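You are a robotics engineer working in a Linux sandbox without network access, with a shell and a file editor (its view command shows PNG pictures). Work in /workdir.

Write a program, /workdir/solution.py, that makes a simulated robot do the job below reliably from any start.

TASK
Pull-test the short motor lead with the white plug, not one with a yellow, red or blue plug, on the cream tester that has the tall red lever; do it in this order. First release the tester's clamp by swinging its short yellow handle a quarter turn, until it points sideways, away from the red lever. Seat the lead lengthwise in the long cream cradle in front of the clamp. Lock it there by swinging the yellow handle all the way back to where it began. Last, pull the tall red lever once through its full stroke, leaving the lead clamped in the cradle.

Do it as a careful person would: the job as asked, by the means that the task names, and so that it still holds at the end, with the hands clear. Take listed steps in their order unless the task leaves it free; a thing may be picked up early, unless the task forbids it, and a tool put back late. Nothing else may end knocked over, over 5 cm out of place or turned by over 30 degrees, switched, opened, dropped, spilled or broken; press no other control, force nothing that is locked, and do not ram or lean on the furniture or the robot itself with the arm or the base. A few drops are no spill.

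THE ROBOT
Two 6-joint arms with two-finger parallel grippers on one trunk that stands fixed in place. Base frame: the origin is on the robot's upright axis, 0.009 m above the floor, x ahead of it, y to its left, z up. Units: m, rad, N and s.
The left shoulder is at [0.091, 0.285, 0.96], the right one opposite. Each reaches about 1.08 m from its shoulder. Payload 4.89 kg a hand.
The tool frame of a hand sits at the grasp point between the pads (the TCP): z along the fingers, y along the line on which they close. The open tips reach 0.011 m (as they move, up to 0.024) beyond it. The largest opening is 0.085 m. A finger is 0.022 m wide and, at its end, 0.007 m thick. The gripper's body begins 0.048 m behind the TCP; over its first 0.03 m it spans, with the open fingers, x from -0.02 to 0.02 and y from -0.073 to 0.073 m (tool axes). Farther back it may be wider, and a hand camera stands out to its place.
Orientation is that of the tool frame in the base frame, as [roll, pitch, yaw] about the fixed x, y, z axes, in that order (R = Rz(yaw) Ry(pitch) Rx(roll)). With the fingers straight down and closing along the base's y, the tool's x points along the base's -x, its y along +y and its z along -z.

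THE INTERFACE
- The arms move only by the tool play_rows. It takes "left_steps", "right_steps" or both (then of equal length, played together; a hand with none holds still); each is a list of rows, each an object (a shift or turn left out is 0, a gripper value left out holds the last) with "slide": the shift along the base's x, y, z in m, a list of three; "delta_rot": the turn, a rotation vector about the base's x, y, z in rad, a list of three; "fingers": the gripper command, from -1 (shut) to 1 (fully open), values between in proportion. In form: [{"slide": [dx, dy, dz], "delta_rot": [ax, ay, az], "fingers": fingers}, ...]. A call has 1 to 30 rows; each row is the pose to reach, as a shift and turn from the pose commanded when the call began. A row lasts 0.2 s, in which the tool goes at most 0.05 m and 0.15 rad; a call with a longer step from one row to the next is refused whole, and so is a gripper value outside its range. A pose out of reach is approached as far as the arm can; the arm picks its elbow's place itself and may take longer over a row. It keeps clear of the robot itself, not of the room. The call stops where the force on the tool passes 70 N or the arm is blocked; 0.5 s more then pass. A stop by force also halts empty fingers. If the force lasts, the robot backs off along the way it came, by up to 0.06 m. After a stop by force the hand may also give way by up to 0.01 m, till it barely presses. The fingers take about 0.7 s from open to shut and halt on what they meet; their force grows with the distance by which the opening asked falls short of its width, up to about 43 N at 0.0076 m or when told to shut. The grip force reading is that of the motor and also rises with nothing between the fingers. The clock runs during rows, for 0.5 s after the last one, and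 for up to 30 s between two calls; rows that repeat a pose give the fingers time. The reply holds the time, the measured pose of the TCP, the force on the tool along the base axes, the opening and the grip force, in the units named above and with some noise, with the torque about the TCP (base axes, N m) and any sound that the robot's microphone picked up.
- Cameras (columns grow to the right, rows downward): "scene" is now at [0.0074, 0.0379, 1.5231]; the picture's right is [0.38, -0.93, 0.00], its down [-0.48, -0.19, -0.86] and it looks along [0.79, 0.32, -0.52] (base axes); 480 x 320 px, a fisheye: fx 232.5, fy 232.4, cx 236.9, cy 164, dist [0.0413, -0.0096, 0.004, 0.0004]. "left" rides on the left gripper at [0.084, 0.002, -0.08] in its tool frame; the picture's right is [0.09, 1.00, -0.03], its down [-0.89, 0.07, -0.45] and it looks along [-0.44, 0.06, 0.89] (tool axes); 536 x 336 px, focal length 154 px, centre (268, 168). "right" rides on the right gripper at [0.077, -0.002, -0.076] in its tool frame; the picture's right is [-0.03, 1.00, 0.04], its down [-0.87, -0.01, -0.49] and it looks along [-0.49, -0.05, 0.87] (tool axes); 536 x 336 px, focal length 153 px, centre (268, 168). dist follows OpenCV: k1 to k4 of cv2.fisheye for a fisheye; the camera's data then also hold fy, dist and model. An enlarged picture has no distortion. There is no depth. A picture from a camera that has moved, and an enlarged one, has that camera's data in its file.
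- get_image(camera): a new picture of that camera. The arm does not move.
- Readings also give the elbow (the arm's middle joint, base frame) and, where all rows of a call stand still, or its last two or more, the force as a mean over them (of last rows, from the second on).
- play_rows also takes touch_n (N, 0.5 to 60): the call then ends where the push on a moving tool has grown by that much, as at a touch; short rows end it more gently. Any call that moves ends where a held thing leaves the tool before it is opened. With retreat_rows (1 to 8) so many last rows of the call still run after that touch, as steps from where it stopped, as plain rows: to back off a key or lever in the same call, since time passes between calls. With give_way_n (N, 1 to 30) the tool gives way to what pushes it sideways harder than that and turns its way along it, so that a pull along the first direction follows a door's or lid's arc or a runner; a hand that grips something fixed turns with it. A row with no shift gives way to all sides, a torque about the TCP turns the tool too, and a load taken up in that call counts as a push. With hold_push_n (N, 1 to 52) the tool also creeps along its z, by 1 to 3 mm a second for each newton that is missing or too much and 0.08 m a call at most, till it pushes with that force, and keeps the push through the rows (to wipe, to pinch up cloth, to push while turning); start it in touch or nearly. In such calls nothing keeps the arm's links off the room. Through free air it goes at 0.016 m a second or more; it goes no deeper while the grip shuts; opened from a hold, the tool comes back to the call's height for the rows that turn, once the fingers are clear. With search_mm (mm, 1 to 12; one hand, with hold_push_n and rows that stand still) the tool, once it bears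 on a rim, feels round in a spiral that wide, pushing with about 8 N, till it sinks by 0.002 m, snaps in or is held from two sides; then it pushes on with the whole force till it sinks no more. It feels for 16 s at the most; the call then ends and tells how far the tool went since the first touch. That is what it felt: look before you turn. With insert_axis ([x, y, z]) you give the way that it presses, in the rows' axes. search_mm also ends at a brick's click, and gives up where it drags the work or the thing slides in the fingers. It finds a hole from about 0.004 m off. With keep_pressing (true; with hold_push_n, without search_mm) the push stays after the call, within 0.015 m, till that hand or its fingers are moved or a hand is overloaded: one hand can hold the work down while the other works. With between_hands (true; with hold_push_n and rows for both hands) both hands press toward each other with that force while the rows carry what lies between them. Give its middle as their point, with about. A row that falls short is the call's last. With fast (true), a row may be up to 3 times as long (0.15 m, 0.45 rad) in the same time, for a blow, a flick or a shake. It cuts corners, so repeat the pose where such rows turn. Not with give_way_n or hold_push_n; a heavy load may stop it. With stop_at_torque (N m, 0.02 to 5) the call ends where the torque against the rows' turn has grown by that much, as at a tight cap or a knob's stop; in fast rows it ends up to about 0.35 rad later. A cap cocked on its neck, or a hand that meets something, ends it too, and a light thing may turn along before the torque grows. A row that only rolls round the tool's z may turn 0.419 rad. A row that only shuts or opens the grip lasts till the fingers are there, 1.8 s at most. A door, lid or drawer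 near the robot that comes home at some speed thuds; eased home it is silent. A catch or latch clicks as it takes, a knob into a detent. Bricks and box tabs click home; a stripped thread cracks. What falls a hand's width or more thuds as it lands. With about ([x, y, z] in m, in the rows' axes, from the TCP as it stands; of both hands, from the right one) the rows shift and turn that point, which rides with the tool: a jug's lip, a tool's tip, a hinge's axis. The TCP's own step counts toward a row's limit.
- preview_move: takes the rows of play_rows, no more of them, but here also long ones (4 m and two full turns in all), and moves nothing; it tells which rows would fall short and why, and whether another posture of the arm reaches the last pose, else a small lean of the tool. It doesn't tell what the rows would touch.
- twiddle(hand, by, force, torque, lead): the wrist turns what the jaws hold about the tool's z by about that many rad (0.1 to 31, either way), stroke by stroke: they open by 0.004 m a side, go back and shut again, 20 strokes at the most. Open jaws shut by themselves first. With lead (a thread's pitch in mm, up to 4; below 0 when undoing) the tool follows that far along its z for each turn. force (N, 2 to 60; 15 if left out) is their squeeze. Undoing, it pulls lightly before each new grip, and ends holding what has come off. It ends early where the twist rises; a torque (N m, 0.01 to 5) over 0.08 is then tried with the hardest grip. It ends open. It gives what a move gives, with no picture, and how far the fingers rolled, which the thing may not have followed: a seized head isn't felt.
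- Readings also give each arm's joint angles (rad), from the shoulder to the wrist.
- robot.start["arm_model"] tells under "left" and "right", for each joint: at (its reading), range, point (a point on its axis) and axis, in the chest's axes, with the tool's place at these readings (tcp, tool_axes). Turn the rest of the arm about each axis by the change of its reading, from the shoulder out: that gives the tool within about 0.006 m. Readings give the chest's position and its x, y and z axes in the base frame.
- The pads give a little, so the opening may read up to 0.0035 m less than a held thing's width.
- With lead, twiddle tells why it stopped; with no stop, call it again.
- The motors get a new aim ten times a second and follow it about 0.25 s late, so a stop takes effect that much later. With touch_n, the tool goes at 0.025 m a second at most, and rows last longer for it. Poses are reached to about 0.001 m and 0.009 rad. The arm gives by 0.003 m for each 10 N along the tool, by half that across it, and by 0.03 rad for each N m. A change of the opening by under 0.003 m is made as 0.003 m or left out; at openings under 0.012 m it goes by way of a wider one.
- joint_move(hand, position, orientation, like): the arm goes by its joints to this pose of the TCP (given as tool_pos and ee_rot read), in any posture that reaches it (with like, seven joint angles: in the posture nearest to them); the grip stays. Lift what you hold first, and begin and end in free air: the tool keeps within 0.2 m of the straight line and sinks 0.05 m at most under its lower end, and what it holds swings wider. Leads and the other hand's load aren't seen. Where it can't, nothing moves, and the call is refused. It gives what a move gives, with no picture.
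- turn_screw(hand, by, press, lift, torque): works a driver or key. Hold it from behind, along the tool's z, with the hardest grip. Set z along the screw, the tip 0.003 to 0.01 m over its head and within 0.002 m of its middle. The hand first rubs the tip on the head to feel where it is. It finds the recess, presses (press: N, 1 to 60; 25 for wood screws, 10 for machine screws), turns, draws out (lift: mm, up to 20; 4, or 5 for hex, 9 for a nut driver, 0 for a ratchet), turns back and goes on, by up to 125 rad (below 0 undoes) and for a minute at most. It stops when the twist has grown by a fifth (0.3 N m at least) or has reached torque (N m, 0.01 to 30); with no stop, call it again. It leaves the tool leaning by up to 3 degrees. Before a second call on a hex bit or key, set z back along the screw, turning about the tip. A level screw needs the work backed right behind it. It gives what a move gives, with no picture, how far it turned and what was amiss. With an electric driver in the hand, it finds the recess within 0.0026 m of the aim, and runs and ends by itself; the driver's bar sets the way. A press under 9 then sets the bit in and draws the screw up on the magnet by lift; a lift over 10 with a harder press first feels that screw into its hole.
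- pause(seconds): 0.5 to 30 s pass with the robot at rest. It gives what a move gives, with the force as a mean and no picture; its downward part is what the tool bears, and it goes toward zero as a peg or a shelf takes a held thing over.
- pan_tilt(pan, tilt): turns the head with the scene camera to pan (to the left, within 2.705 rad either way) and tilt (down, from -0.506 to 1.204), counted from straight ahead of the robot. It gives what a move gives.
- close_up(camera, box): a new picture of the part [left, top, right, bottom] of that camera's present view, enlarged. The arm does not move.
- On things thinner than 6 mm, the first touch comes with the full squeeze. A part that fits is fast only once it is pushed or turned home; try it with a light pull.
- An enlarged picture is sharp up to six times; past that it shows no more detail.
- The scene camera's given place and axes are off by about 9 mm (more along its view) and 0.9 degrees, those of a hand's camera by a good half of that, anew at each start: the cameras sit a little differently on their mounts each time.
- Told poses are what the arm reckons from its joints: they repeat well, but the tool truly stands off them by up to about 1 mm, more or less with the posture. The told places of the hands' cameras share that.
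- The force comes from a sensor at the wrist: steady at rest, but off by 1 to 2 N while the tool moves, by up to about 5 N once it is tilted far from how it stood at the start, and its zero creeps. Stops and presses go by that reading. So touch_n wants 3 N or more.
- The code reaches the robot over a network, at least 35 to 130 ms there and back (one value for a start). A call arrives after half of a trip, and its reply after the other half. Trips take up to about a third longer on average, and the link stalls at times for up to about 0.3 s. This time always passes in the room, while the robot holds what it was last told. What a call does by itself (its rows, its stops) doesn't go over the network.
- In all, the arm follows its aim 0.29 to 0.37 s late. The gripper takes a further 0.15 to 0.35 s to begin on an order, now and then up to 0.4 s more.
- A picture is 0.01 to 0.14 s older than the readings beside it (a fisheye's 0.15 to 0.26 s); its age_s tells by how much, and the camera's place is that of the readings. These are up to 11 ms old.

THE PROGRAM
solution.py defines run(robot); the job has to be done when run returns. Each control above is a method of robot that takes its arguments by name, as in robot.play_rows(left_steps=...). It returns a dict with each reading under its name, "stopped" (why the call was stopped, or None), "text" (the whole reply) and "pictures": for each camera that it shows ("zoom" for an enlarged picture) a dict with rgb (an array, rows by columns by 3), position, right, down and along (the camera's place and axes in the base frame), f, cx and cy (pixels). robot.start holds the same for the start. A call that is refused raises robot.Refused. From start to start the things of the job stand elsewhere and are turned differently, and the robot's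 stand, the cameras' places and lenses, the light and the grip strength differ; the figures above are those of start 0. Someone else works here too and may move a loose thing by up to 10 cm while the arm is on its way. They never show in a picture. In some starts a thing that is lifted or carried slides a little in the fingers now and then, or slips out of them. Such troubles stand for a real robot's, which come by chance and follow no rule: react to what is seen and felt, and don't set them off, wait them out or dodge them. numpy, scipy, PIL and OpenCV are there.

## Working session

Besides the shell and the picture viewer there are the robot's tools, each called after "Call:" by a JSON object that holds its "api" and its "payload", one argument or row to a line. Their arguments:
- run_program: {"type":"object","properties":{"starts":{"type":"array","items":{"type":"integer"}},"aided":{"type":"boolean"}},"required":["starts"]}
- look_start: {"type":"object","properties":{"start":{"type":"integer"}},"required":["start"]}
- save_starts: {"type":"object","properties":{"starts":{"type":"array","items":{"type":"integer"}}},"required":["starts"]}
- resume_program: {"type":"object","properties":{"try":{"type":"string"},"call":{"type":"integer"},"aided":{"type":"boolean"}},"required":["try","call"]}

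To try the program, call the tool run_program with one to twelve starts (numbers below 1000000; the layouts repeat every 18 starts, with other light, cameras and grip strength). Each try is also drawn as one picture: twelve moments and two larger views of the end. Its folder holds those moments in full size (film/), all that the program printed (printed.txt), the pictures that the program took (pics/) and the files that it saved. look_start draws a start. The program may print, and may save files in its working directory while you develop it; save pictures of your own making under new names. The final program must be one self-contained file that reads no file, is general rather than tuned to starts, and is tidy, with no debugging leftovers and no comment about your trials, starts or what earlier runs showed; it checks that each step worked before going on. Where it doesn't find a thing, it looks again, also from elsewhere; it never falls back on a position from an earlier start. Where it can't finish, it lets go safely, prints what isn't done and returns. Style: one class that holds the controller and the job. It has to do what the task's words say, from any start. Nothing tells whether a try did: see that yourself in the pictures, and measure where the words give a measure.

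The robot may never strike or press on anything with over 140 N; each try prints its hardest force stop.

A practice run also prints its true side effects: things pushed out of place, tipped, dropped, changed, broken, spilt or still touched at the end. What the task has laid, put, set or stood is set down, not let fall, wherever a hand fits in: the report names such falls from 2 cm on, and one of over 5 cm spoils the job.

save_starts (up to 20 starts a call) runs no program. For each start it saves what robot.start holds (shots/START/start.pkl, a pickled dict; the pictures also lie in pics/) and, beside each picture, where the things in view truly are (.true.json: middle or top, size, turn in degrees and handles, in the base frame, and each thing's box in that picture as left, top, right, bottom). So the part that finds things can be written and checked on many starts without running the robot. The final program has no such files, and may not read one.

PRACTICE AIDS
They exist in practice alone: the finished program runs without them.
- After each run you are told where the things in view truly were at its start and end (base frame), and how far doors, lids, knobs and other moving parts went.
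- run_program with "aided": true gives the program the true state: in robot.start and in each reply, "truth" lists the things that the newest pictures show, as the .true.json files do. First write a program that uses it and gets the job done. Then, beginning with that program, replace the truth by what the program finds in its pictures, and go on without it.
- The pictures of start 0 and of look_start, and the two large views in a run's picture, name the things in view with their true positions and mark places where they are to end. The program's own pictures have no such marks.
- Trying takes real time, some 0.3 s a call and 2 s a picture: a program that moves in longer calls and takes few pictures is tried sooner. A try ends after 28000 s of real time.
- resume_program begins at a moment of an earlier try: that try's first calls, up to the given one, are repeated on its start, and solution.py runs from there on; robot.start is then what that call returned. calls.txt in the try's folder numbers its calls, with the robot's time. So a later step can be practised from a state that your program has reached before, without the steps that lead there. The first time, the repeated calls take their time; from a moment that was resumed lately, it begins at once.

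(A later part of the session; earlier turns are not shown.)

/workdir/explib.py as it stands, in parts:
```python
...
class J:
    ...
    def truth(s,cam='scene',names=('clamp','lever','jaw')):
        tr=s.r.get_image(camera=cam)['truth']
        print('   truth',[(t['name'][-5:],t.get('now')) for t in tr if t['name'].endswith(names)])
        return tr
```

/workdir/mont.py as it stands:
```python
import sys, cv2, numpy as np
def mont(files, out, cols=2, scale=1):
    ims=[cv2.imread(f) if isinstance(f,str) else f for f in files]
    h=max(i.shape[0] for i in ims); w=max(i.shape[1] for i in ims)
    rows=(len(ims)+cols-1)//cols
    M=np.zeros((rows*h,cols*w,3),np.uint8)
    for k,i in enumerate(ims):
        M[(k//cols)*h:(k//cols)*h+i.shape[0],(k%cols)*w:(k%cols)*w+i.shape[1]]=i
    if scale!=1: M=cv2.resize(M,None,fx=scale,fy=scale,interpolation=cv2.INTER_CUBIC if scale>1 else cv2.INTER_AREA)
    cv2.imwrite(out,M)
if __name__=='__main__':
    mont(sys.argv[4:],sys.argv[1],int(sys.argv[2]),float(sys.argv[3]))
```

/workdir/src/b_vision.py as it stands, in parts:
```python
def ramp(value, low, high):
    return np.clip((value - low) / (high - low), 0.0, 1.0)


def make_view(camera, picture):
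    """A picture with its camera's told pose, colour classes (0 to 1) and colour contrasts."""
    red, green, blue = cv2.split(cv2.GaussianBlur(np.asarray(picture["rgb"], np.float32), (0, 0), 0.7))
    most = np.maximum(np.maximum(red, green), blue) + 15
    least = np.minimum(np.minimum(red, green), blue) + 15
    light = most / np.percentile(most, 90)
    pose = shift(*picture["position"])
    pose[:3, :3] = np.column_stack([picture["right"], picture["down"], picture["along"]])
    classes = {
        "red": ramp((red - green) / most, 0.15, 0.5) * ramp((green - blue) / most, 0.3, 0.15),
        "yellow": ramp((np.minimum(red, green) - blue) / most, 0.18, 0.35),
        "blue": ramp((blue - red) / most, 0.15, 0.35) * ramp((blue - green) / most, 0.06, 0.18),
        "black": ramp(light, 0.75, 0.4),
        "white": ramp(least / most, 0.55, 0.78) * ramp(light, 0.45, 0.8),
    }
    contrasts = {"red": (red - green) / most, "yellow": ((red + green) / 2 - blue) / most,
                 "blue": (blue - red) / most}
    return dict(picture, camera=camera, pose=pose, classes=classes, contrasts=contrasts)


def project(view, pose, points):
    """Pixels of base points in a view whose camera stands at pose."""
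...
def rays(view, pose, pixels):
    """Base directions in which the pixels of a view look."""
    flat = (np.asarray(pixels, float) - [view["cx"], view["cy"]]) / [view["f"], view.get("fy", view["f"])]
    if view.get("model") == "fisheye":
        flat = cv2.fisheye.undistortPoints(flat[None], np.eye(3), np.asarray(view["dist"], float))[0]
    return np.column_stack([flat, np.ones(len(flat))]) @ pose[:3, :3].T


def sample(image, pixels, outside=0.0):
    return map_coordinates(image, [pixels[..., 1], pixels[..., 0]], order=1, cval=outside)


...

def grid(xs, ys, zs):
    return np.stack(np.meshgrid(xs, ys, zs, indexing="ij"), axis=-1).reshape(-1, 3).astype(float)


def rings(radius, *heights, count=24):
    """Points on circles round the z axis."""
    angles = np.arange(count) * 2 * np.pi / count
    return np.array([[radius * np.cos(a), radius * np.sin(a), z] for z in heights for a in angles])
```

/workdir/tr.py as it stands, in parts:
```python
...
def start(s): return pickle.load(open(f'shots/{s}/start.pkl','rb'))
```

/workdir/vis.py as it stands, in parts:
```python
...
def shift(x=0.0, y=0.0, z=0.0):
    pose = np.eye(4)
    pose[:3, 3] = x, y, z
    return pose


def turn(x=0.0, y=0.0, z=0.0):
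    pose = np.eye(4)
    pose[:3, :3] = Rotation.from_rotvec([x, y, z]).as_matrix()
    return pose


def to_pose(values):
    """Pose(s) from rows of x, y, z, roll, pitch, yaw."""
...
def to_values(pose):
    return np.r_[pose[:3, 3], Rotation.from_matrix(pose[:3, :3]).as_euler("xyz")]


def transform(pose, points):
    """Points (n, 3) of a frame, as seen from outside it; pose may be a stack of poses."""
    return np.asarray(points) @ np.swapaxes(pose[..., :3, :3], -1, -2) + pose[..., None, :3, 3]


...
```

View /workdir/tmp/m.png

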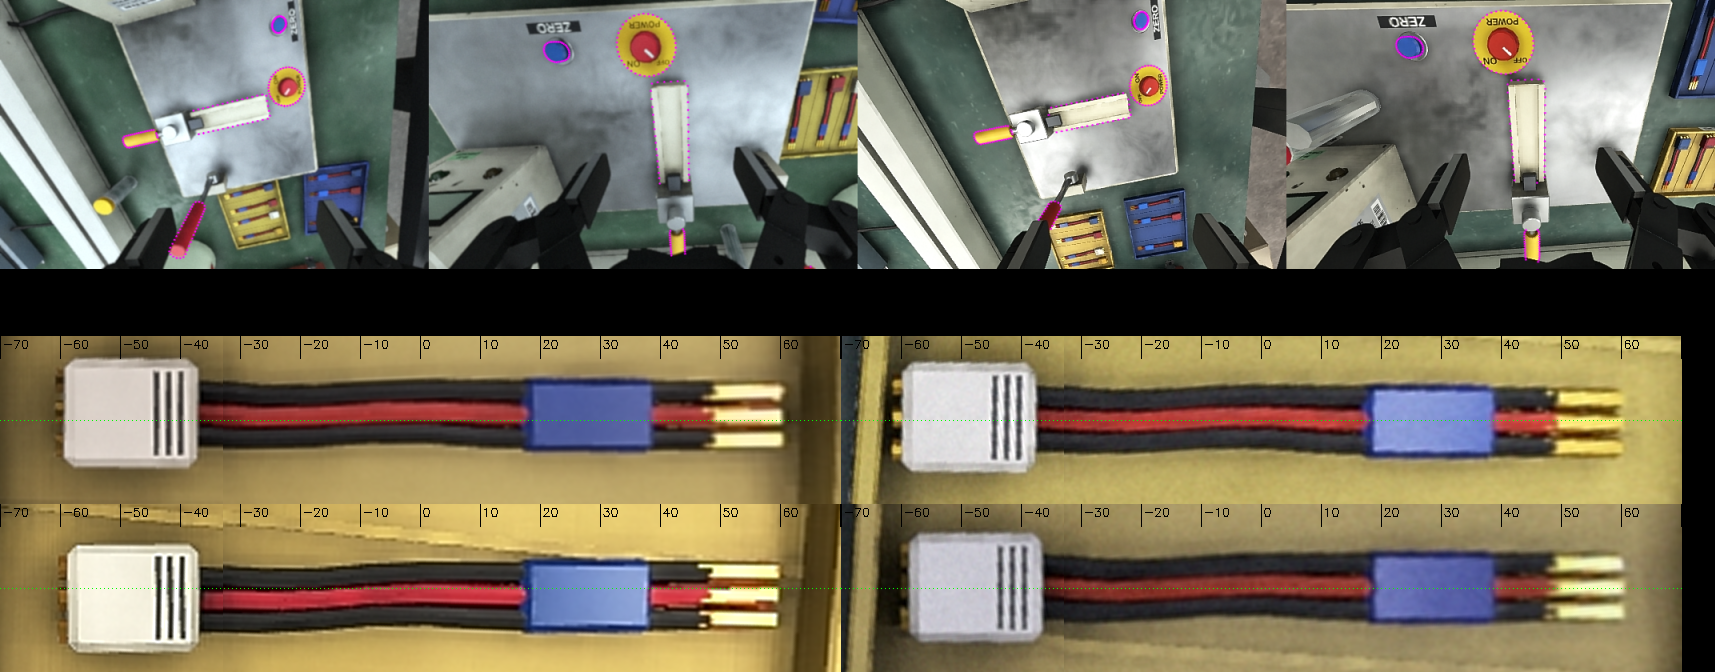

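```bash
cd /workdir && python3 - <<'E'
s=open('src/b_vision.py').read()
s=s.replace('''        "black": ramp(light, 0.75, 0.4),\n''','')
i=s.index('def grid(')
shapes=s[i:]; s=s[:i]
s+='''def match(views, poses, pattern):
    """For each pose and patch of a pattern: how much of its colour shows on it, and beside it."""
    shares = np.zeros((2, len(poses), len(pattern)))
    for view in views:
        for patch, (colour, *places) in enumerate(pattern):
            for side, points in enumerate(places):
                pixels = project(view, view["pose"], transform(poses, points))
                shares[side, :, patch] += sample(view["classes"][colour], pixels).mean(axis=1)
    return shares / len(views)


def score(views, poses, pattern):
    on, beside = match(views, poses, pattern)
    return (on - beside).mean(axis=1)


def refine(views, pose, pattern, spread):
    """The pose near the given one that fits a pattern best; spread is in the pose's own axes."""
    random = np.random.default_rng(0)
    spread = np.asarray(spread, float)
    mean, covariance = np.zeros(6), np.eye(6)
    for _ in range(22):
        trials = random.multivariate_normal(mean, covariance, 240)
        scores = score(views, pose @ to_pose(trials * spread), pattern) - 0.002 * (trials ** 2).sum(axis=1)
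        steps = trials[np.argsort(scores)[-24:]] - mean
        covariance = 0.3 * covariance + 0.7 * steps.T @ steps / len(steps)
        mean = mean + steps.mean(axis=0)
    return pose @ to_pose(mean * spread)


def guesses(views, pattern, anchors, heights, count):
    """The best level poses that put an anchor point of a pattern on a blob of its mask in the last view."""
    view, found = views[-1], []
    eye = view["pose"][:3, 3]
    turns = to_pose([[0, 0, 0, 0, 0, yaw] for yaw in np.radians(np.arange(-180, 180, 3))])
    for mask, anchor in anchors:
        _, _, stats, centres = cv2.connectedComponentsWithStats(mask.astype(np.uint8))
        for blob in 1 + np.argsort(-stats[1:, cv2.CC_STAT_AREA])[:30]:
            ray = rays(view, view["pose"], centres[[blob]])[0]
            ranges = (np.asarray(heights) - eye[2]) / min(ray[2], -1e-3)
            places = eye + ranges[(ranges > 0.05) & (ranges < 1.6), None] * ray
            if stats[blob, cv2.CC_STAT_AREA] < 4 or len(places) == 0:
                continue
            poses = np.concatenate([shift(*place) @ turns @ shift(*-np.array(anchor)) for place in places])
            scores = score(views, poses, pattern)
            found.append((scores.max(), poses[scores.argmax()]))
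    return [pose for _, pose in sorted(found, key=lambda item: -item[0])[:count]]


def spot_tester(view):
    """The tester's rough pose in one view and how well it fits there (0 to 1)."""
    classes = view["classes"]
    knobs = (classes["red"] > 0.5) & (cv2.dilate(classes["yellow"], np.ones((15, 15))) > 0.5)
    poses = [refine([view], pose, TESTER_PATTERN, (0.012, 0.012, 0.02, 0, 0, 0.05))
             for pose in guesses([view], TESTER_PATTERN, [(knobs, POWER_KNOB)], np.arange(0.55, 1.1, 0.02), 3)]
    if not poses:
        return None, 0.0
    scores = score([view], np.array(poses), TESTER_PATTERN)
    return poses[scores.argmax()], scores.max()


def is_white_lead(views, pose):
    """Whether every view shows the red wire, the blue sleeve and a white plug at this pose."""
    for view in views:
        (wire, sleeve, plug), (beside_wire, _, _) = match([view], pose[None], LEAD_PATTERN)[:, 0]
        if wire - beside_wire < 0.35 or sleeve < 0.5 or plug < 0.5:
            return False
    return True


def spot_lead(views, heights):
    """The pose of the lead with the white plug, lying at about one of these heights, or None."""
    classes = views[-1]["classes"]
    anchors = [(classes["blue"] > 0.5, SLEEVE), (classes["red"] > 0.5, WIRE)]
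    tilt = 0.06 if len(views) > 1 else 0.0
    poses = [refine(views, pose, LEAD_PATTERN, (0.004, 0.002, 0.006, 0, tilt, 0.04))
             for pose in guesses(views, LEAD_PATTERN, anchors, heights, 4)]
    poses = [pose for pose in poses if is_white_lead(views, pose)]
    return poses[score(views, np.array(poses), LEAD_PATTERN).argmax()] if poses else None
'''
open('src/b_vision.py','w').write(s)
open('src/a2_model.py','w').write('\n\n'+shapes+'''

# The tester, in its own frame.
PLATE_Z = -0.02
POWER_KNOB = (-0.108, -0.0226, 0.0)
ZERO_BUTTON = (-0.108, -0.1175, 0.0)
CLAMP_PIVOT = shift(0.1, 0.0, 0.031)
LEVER_PIVOT = shift(0.06, 0.105, 0.015) @ turn(y=0.098)
LOCKED, RELEASED = 0.0, -np.pi / 2
LEVER_STROKE = np.radians(60)

# Convex parts: their colour and their corners.
TESTER_PARTS = [
    ("yellow", rings(0.0325, PLATE_Z) + POWER_KNOB),
    ("blue", rings(0.01, -0.0187, -0.0077) + ZERO_BUTTON),
    ("yellow", grid([-0.068, 0.068], [-0.02, 0.02], [PLATE_Z, 0.003])),
    ("red", transform(LEVER_PIVOT, rings(0.0093, 0.0905, 0.173))),
]
HANDLE_CORNERS = transform(turn(y=np.pi / 2), rings(0.01, 0.0285, 0.077))

# Patterns are lists of patches: a colour, points that show it, and points beside them that do not.
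HANDLE_PATTERN = [("yellow", grid([0.04, 0.05, 0.06, 0.07], [-0.008, -0.006, 0.006, 0.008], [0]),
                   grid([0.04, 0.05, 0.06, 0.07], [-0.014, -0.012, 0.012, 0.014], [0]))]
LEVER_PATTERN = [("red", transform(LEVER_PIVOT, rings(0.003, 0.097, 0.13, 0.166, count=3)),
                  transform(LEVER_PIVOT, np.r_[rings(0.022, 0.11, 0.15, count=4), grid([0], [0], [0.06, 0.2])]))]
TESTER_PATTERN = LEVER_PATTERN + [
    ("yellow", rings(0.027, PLATE_Z, count=10) + POWER_KNOB, rings(0.039, PLATE_Z, count=10) + POWER_KNOB),
    ("red", rings(0.007, 0.0, count=4) + POWER_KNOB, rings(0.039, PLATE_Z, count=4) + POWER_KNOB),
    ("blue", rings(0.004, -0.011, count=4) + ZERO_BUTTON, rings(0.02, -0.011, count=6) + ZERO_BUTTON),
]

# The lead, in its own frame.
PLUG, WIRE, SLEEVE, FERRULES = (-0.048, 0, 0.005), (-0.01, 0, 0.003), (0.028, 0, 0.004), (0.059, 0, 0.002)
LEAD_PATTERN = [
    ("red", grid([-0.027, -0.02, -0.01, 0, 0.008, 0.015, 0.043], [-0.0007, 0.0007], [0.003]),
     grid([-0.027, -0.02, -0.01, 0, 0.008, 0.015, 0.043], [-0.0037, 0.0037], [0.003])),
    ("blue", grid([0.019, 0.022, 0.034, 0.037], [-0.0045, 0, 0.0045], [0.004]),
     np.r_[grid([0.015, 0.041], [-0.004, 0, 0.004], [0.003]), grid([0.02, 0.028, 0.036], [-0.008, 0.008], [0.003])]),
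    ("white", np.r_[grid([-0.057, -0.052, -0.047], [-0.007, 0, 0.007], [0.0105]),
                    grid([-0.038], [-0.005, 0, 0.005], [0.0105])],
     np.r_[grid([-0.0355], [-0.006, -0.002, 0.002, 0.006], [0.0105]),
           grid([-0.056, -0.048, -0.04], [-0.011, 0.011], [0.002, 0.0105])]),
]
''')
E
cat src/a_head.py src/a2_model.py src/b_vision.py > vis.py
cat > t1.py <<'E'
from vis import *; from tr import *; import time
np.set_printoptions(precision=2,suppress=True,linewidth=200)
t0=time.time()
for s in range(36):
    d=start(s); t=[t for t in truth(s) if 'cradle' in t['name']][0]; o=f'{s:2d} '
    for c in ('left','right','scene'):
        P,sc=spot_tester(make_view(c,d['pictures'][c]))
        o+=f'| {sc:.2f} '+('' if P is None else f"{np.linalg.norm(P[:3,3]-t['top'])*1000:4.0f} {np.degrees(to_values(P)[5])-t['yaw']-90:4.0f}")
    print(o,end='\n' if s%2 else '    ')
print(time.time()-t0)
E
cat > t2.py <<'E'
from vis import *; import time,pickle
np.set_printoptions(precision=2,suppress=True,linewidth=200)
cal=pickle.load(open('cal.pkl','rb'))
for s in (1,2,7,11,14,17):
    d=pickle.load(open(f'runs/008_start{s}/data.pkl','rb'))['out']
    t=[t for t in d[7]['truth'] if t['name']=='finished motor lead'][0]
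    L=shift(*t['centre'][:2],t['foot_top_z'][0])@turn(z=np.radians(t['yaw']+90))
    V={}
    for i in (5,6,7,8):
        v=make_view('left',d[i]['pic']); v['pose']=v['pose']@to_pose(cal[s,'left'][4:]); V[i]=v
    for idx in ((5,),(6,),(7,8)):
        t0=time.time(); vs=[V[i] for i in idx]
        P=spot_lead(vs,cal[s,'left'][2]+np.arange(-0.08,0.015,0.008))
        print(s,idx,None if P is None else ((to_values(np.linalg.inv(L)@P)*[1e3,1e3,1e3,57,57,57]).round(1),match(vs,P[None],LEAD_PATTERN).ravel()),round(time.time()-t0,1))
E
export OMP_NUM_THREADS=1; python3 t1.py > tmp/t1.txt & python3 t2.py; wait; cat tmp/t1.txt
```

```text
1 (5,) (array([ -27.6,  -88.9,   -3.2,    0. ,    0. , -176.9]), array([0.73, 0.93, 0.66, 0.27, 0.24, 0.18])) 0.3
1 (6,) (array([ 1.1,  1.5, -3.2,  0. ,  0. , -0.1]), array([1.  , 1.  , 1.  , 0.  , 0.  , 0.11])) 0.2
1 (7, 8) (array([-1.1,  1.3,  1.4,  0. ,  0.7, -0.7]), array([1.  , 1.  , 1.  , 0.  , 0.  , 0.07])) 0.4
2 (5,) (array([-27.1, -85.4,  -9.1,   0. ,   0. , 178.4]), array([0.82, 0.92, 0.51, 0.28, 0.26, 0.07])) 0.3
2 (6,) (array([ 1. ,  0.1, -2.1,  0. ,  0. ,  0.1]), array([1.  , 1.  , 1.  , 0.  , 0.  , 0.01])) 0.3
2 (7, 8) (array([-0.1, -0. ,  0.7,  0. ,  0.7, -0. ]), array([1.  , 1.  , 1.  , 0.  , 0.  , 0.01])) 0.4
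7 (5,) (array([-0.5,  0.1,  0.8,  0. ,  0. ,  0. ]), array([0.93, 0.53, 1.  , 0.33, 0.  , 0.43])) 0.3
7 (6,) (array([-0.9,  0.5,  1.5,  0. ,  0. , -0.5]), array([1.  , 1.  , 1.  , 0.  , 0.  , 0.09])) 0.3
7 (7, 8) (array([-1.5,  0.5,  2. ,  0. ,  0.4, -0.6]), array([1.  , 0.99, 1.  , 0.  , 0.  , 0.06])) 0.4
11 (5,) (array([ 1. , -0.3, -4. ,  0. ,  0. , -0.1]), array([0.91, 0.75, 1.  , 0.36, 0.  , 0.44])) 0.3
11 (6,) (array([-0.5, -0.3,  1. ,  0. ,  0. ,  0.6]), array([1.  , 1.  , 1.  , 0.  , 0.  , 0.29])) 0.3
11 (7, 8) (array([ 0.3, -0.2, -0.8, -0. , -1. ,  0.3]), array([0.99, 0.99, 1.  , 0.  , 0.  , 0.27])) 0.5
14 (5,) (array([-24.3, -88.7, -27.9,   0. ,   0. , 174.3]), array([0.74, 0.81, 0.63, 0.33, 0.18, 0.12])) 0.3
14 (6,) (array([ 0.3,  0.3,  0.7,  0. ,  0. , -0.6]), array([1.  , 1.  , 1.  , 0.  , 0.  , 0.01])) 0.3
14 (7, 8) (array([-0. ,  0.3,  1.3, -0. ,  0.7, -0.4]), array([1., 1., 1., 0., 0., 0.])) 0.4
17 (5,) (array([ -31.7, -104.6,  -12.7,    0. ,    0. ,  176.9]), array([0.69, 0.72, 0.52, 0.31, 0.09, 0.05])) 0.3
17 (6,) (array([ 0.3, -1. , -2.1,  0. ,  0. , -0.4]), array([1.  , 0.94, 1.  , 0.  , 0.  , 0.  ])) 0.3
17 (7, 8) (array([-0.7, -1.1, -0.7,  0. ,  0.8, -0.1]), array([1.  , 0.98, 1.  , 0.  , 0.  , 0.  ])) 0.5
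 0 | 0.94   26    0| 0.99    4   -1| 0.82   25   -0     1 | 0.94    7    0| 0.99    8   -0| 0.84   15    0
 2 | 0.95    7   -0| 0.99    4   -1| 0.84    7    1     3 | 0.82   30   -1| 0.99    5   -1| 0.85   15    3
 4 | 0.96   18   -0| 0.99    7   -0| 0.85   16   -0     5 | 0.93   11   -3| 0.67   22    2| 0.81   20    0
 6 | 0.96    7   -0| 0.98   12    1| 0.81   15    2     7 | 0.69   10    1| 0.60   22    0| 0.81   16    1
 8 | 0.89    9    0| 0.74   11    1| 0.84    6   -0     9 | 0.93   13    2| 0.66   15    0| 0.84   10   -2
10 | 0.69   11    3| 0.72   22    2| 0.83    8   -1    11 | 0.96   10   -1| 1.00    6    1| 0.84    9    0
12 | 0.71   15    2| 0.69   26    3| 0.82   28   -0    13 | 0.70   17    4| 1.00    9    1| 0.84   21    1
14 | 0.93    8   -1| 1.00    4    0| 0.89   18    3    15 | 0.95   13    0| 1.00    4   -0| 0.85   18    1
16 | 0.95   11   -0| 0.97    4    0| 0.87   17    0    17 | 0.86    7    2| 0.68   34    1| 0.84   14    2
18 | 0.95    6   -2| 1.00   17   -1| 0.87   11    0    19 | 0.91    5    0| 0.93   15   -0| 0.84   16    1
20 | 0.95    6   -1| 1.00   10   -0| 0.85   22    1    21 | 0.70   11   -0| 1.00    7    0| 0.86   13    1
22 | 0.96    7    2| 1.00   11    0| 0.84   19   -0    23 | 0.84   13    1| 0.67   18    1| 0.85   18   -1
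24 | 0.94    6    4| 1.00   10    1| 0.84   11    1    25 | 0.69   14    4| 0.75   19    3| 0.85   18   -1
26 | 0.92   12    1| 0.95    8   -1| 0.83   17   -1    27 | 0.92   10   -1| 0.95    8   -1| 0.78   18    0
28 | 0.78   20   -0| 0.86   10   -0| 0.84   18   -1    29 | 0.99   11    2| 1.00   10   -0| 0.85   18    0
30 | 0.70   11    3| 0.67   22    2| 0.84   21    2    31 | 0.89   15    3| 0.91    1   -0| 0.73   12    2
32 | 0.76    3    1| 1.00    4    1| 0.87   15    2    33 | 0.97   17    1| 1.00    4    0| 0.86   21   -0
34 | 0.88    9    2| 0.93   10   -1| 0.83    6    1    35 | 0.88    8    1| 0.94    9    0| 0.83    6    1
27.823009967803955
```

```bash
cd /workdir; python3 - <<'E'
from vis import *; import pickle
from mont import mont
np.set_printoptions(precision=0,suppress=True,linewidth=200)
cal=pickle.load(open('cal.pkl','rb')); ims=[]
for s in (1,2,7,11,14,17):
    d=pickle.load(open(f'runs/008_start{s}/data.pkl','rb'))['out']
    t=[t for t in d[7]['truth'] if t['name']=='finished motor lead'][0]
    L=shift(*t['centre'][:2],t['foot_top_z'][0])@turn(z=np.radians(t['yaw']+90))
    o=str(s)
    for i in (5,6,7):
        v=make_view('left',d[i]['pic']); P=v['pose']@to_pose(cal[s,'left'][4:])
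        px=project(v,P,transform(L,[SLEEVE,(-0.052,0,0.01),(0,-0.025,0)])).round().astype(int)
        o+=f" | {v['rgb'][px[0,1],px[0,0]]} {v['rgb'][px[1,1],px[1,0]]}"
        if i==5: ims.append(v['rgb'][px[2,1]-55:px[2,1]+55,px[2,0]-70:px[2,0]+70,::-1].copy())
    print(o)
mont(ims,'tmp/m.png',6,2)
E
```

```text
1 | [119 130 182] [237 227 221] | [ 97 109 168] [235 224 217] | [ 80  93 158] [218 209 200]
2 | [ 98 115 158] [191 194 187] | [ 52  72 135] [191 193 186] | [ 54  73 137] [185 187 179]
7 | [122 144 220] [252 246 247] | [114 137 220] [241 239 240] | [133 149 213] [228 227 230]
11 | [ 70  84 161] [220 224 234] | [ 88  98 177] [228 227 241] | [ 92 101 170] [206 206 215]
14 | [104 135 204] [245 253 234] | [122 151 213] [242 249 229] | [133 162 220] [241 250 228]
17 | [140 166 223] [254 254 250] | [151 175 228] [254 254 248] | [121 145 204] [248 245 228]
```

View /workdir/tmp/m.png

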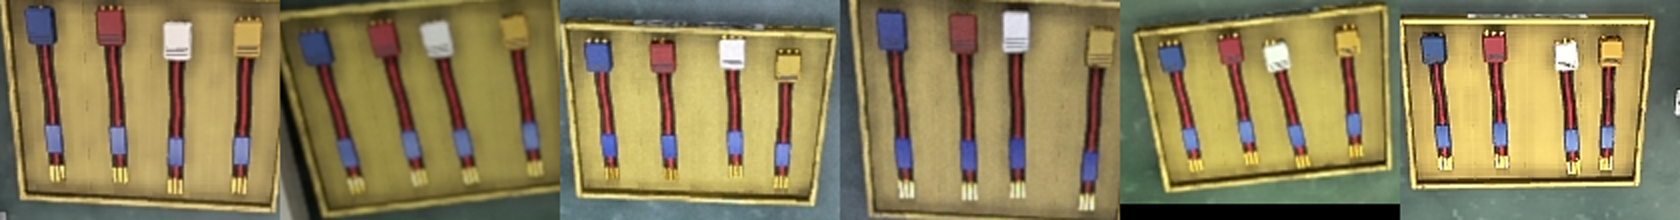

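```bash
cd /workdir && python3 - <<'E'
s=open('src/b_vision.py').read()
s=s.replace('ramp(least / most, 0.55, 0.78) * ramp(light, 0.45, 0.8)','ramp(least / most, 0.7, 0.84) * ramp(light, 0.5, 0.8)')
s=s.replace('ramp((blue - red) / most, 0.15, 0.35) * ramp((blue - green) / most, 0.06, 0.18)','ramp((blue - red) / most, 0.12, 0.3) * ramp((blue - green) / most, 0.04, 0.15)')
s=s.replace('anchors, heights, 4)','anchors, heights, 8)')
open('src/b_vision.py','w').write(s)
E
cat src/a_head.py src/a2_model.py src/b_vision.py > vis.py
cat > t3.py <<'E'
from vis import *; import time,pickle
np.set_printoptions(precision=2,suppress=True,linewidth=200)
cal=pickle.load(open('cal.pkl','rb'))
for s in (1,2,14,17):
    d=pickle.load(open(f'runs/008_start{s}/data.pkl','rb'))['out']
    t=[t for t in d[7]['truth'] if t['name']=='finished motor lead'][0]
    L=shift(*t['centre'][:2],t['foot_top_z'][0])@turn(z=np.radians(t['yaw']+90))
    v=make_view('left',d[5]['pic']); v['pose']=v['pose']@to_pose(cal[s,'left'][4:]); c=v['classes']
    for g in guesses([v],LEAD_PATTERN,[(c["blue"] > 0.5, SLEEVE), (c["red"] > 0.5, WIRE)],cal[s,'left'][2]+np.arange(-0.08,0.015,0.008),4):
        P=refine([v],g,LEAD_PATTERN,(0.004, 0.002, 0.006, 0, 0, 0.04))
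        print(s,(to_values(np.linalg.inv(L)@P)*[1e3,1e3,1e3,57,57,57]).round(0),match([v],P[None],LEAD_PATTERN).ravel(),score([v],np.array([g,P]),LEAD_PATTERN))
E
OMP_NUM_THREADS=1 python3 t3.py
```

```text
1 [  2.   1. -10.   0.   0.   1.] [0.96 0.52 1.   0.45 0.   0.01] [0.63 0.67]
1 [  2.   1. -10.   0.   0.   1.] [0.96 0.52 1.   0.45 0.   0.01] [0.6  0.67]
1 [ -33.  -78.   39.    0.    0. -176.] [0.76 0.9  0.13 0.21 0.08 0.06] [0.46 0.48]
1 [ -27.  -89.   -7.    0.    0. -177.] [0.74 0.98 0.33 0.31 0.25 0.03] [0.45 0.49]
2 [-0.  1.  5.  0.  0.  1.] [0.94 0.43 1.   0.27 0.   0.09] [0.66 0.67]
2 [0. 0. 3. 0. 0. 1.] [0.95 0.42 0.99 0.27 0.   0.09] [0.64 0.67]
2 [ -29.  -75.   24.    0.    0. -178.] [0.84 0.85 0.13 0.22 0.14 0.04] [0.47 0.48]
2 [ -28.  -84.   -2.    0.    0. -178.] [0.81 0.93 0.26 0.27 0.26 0.03] [0.45 0.48]
14 [-1. -0.  3.  0.  0. -0.] [0.95 0.48 0.97 0.33 0.   0.02] [0.67 0.69]
14 [ 5. -1. -8.  0.  0.  0.] [0.96 0.53 0.95 0.38 0.   0.05] [0.61 0.67]
14 [-22. -90. -32.   0.   0. 174.] [0.75 0.91 0.36 0.34 0.22 0.02] [0.44 0.48]
14 [-28. -87. -18.   0.   0. 177.] [0.77 0.86 0.31 0.35 0.18 0.08] [0.43 0.44]
17 [ 2.  0. -6.  0.  0.  1.] [0.95 0.5  0.95 0.5  0.   0.01] [0.61 0.63]
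17 [-0. -0. -2.  0.  0.  1.] [0.96 0.49 0.96 0.49 0.   0.03] [0.56 0.63]
17 [ -37. -101.    6.    0.    0.  178.] [0.76 0.78 0.14 0.27 0.06 0.02] [0.42 0.44]
17 [ -31. -105.  -15.    0.    0.  177.] [0.69 0.85 0.23 0.31 0.14 0.  ] [0.41 0.44]
```

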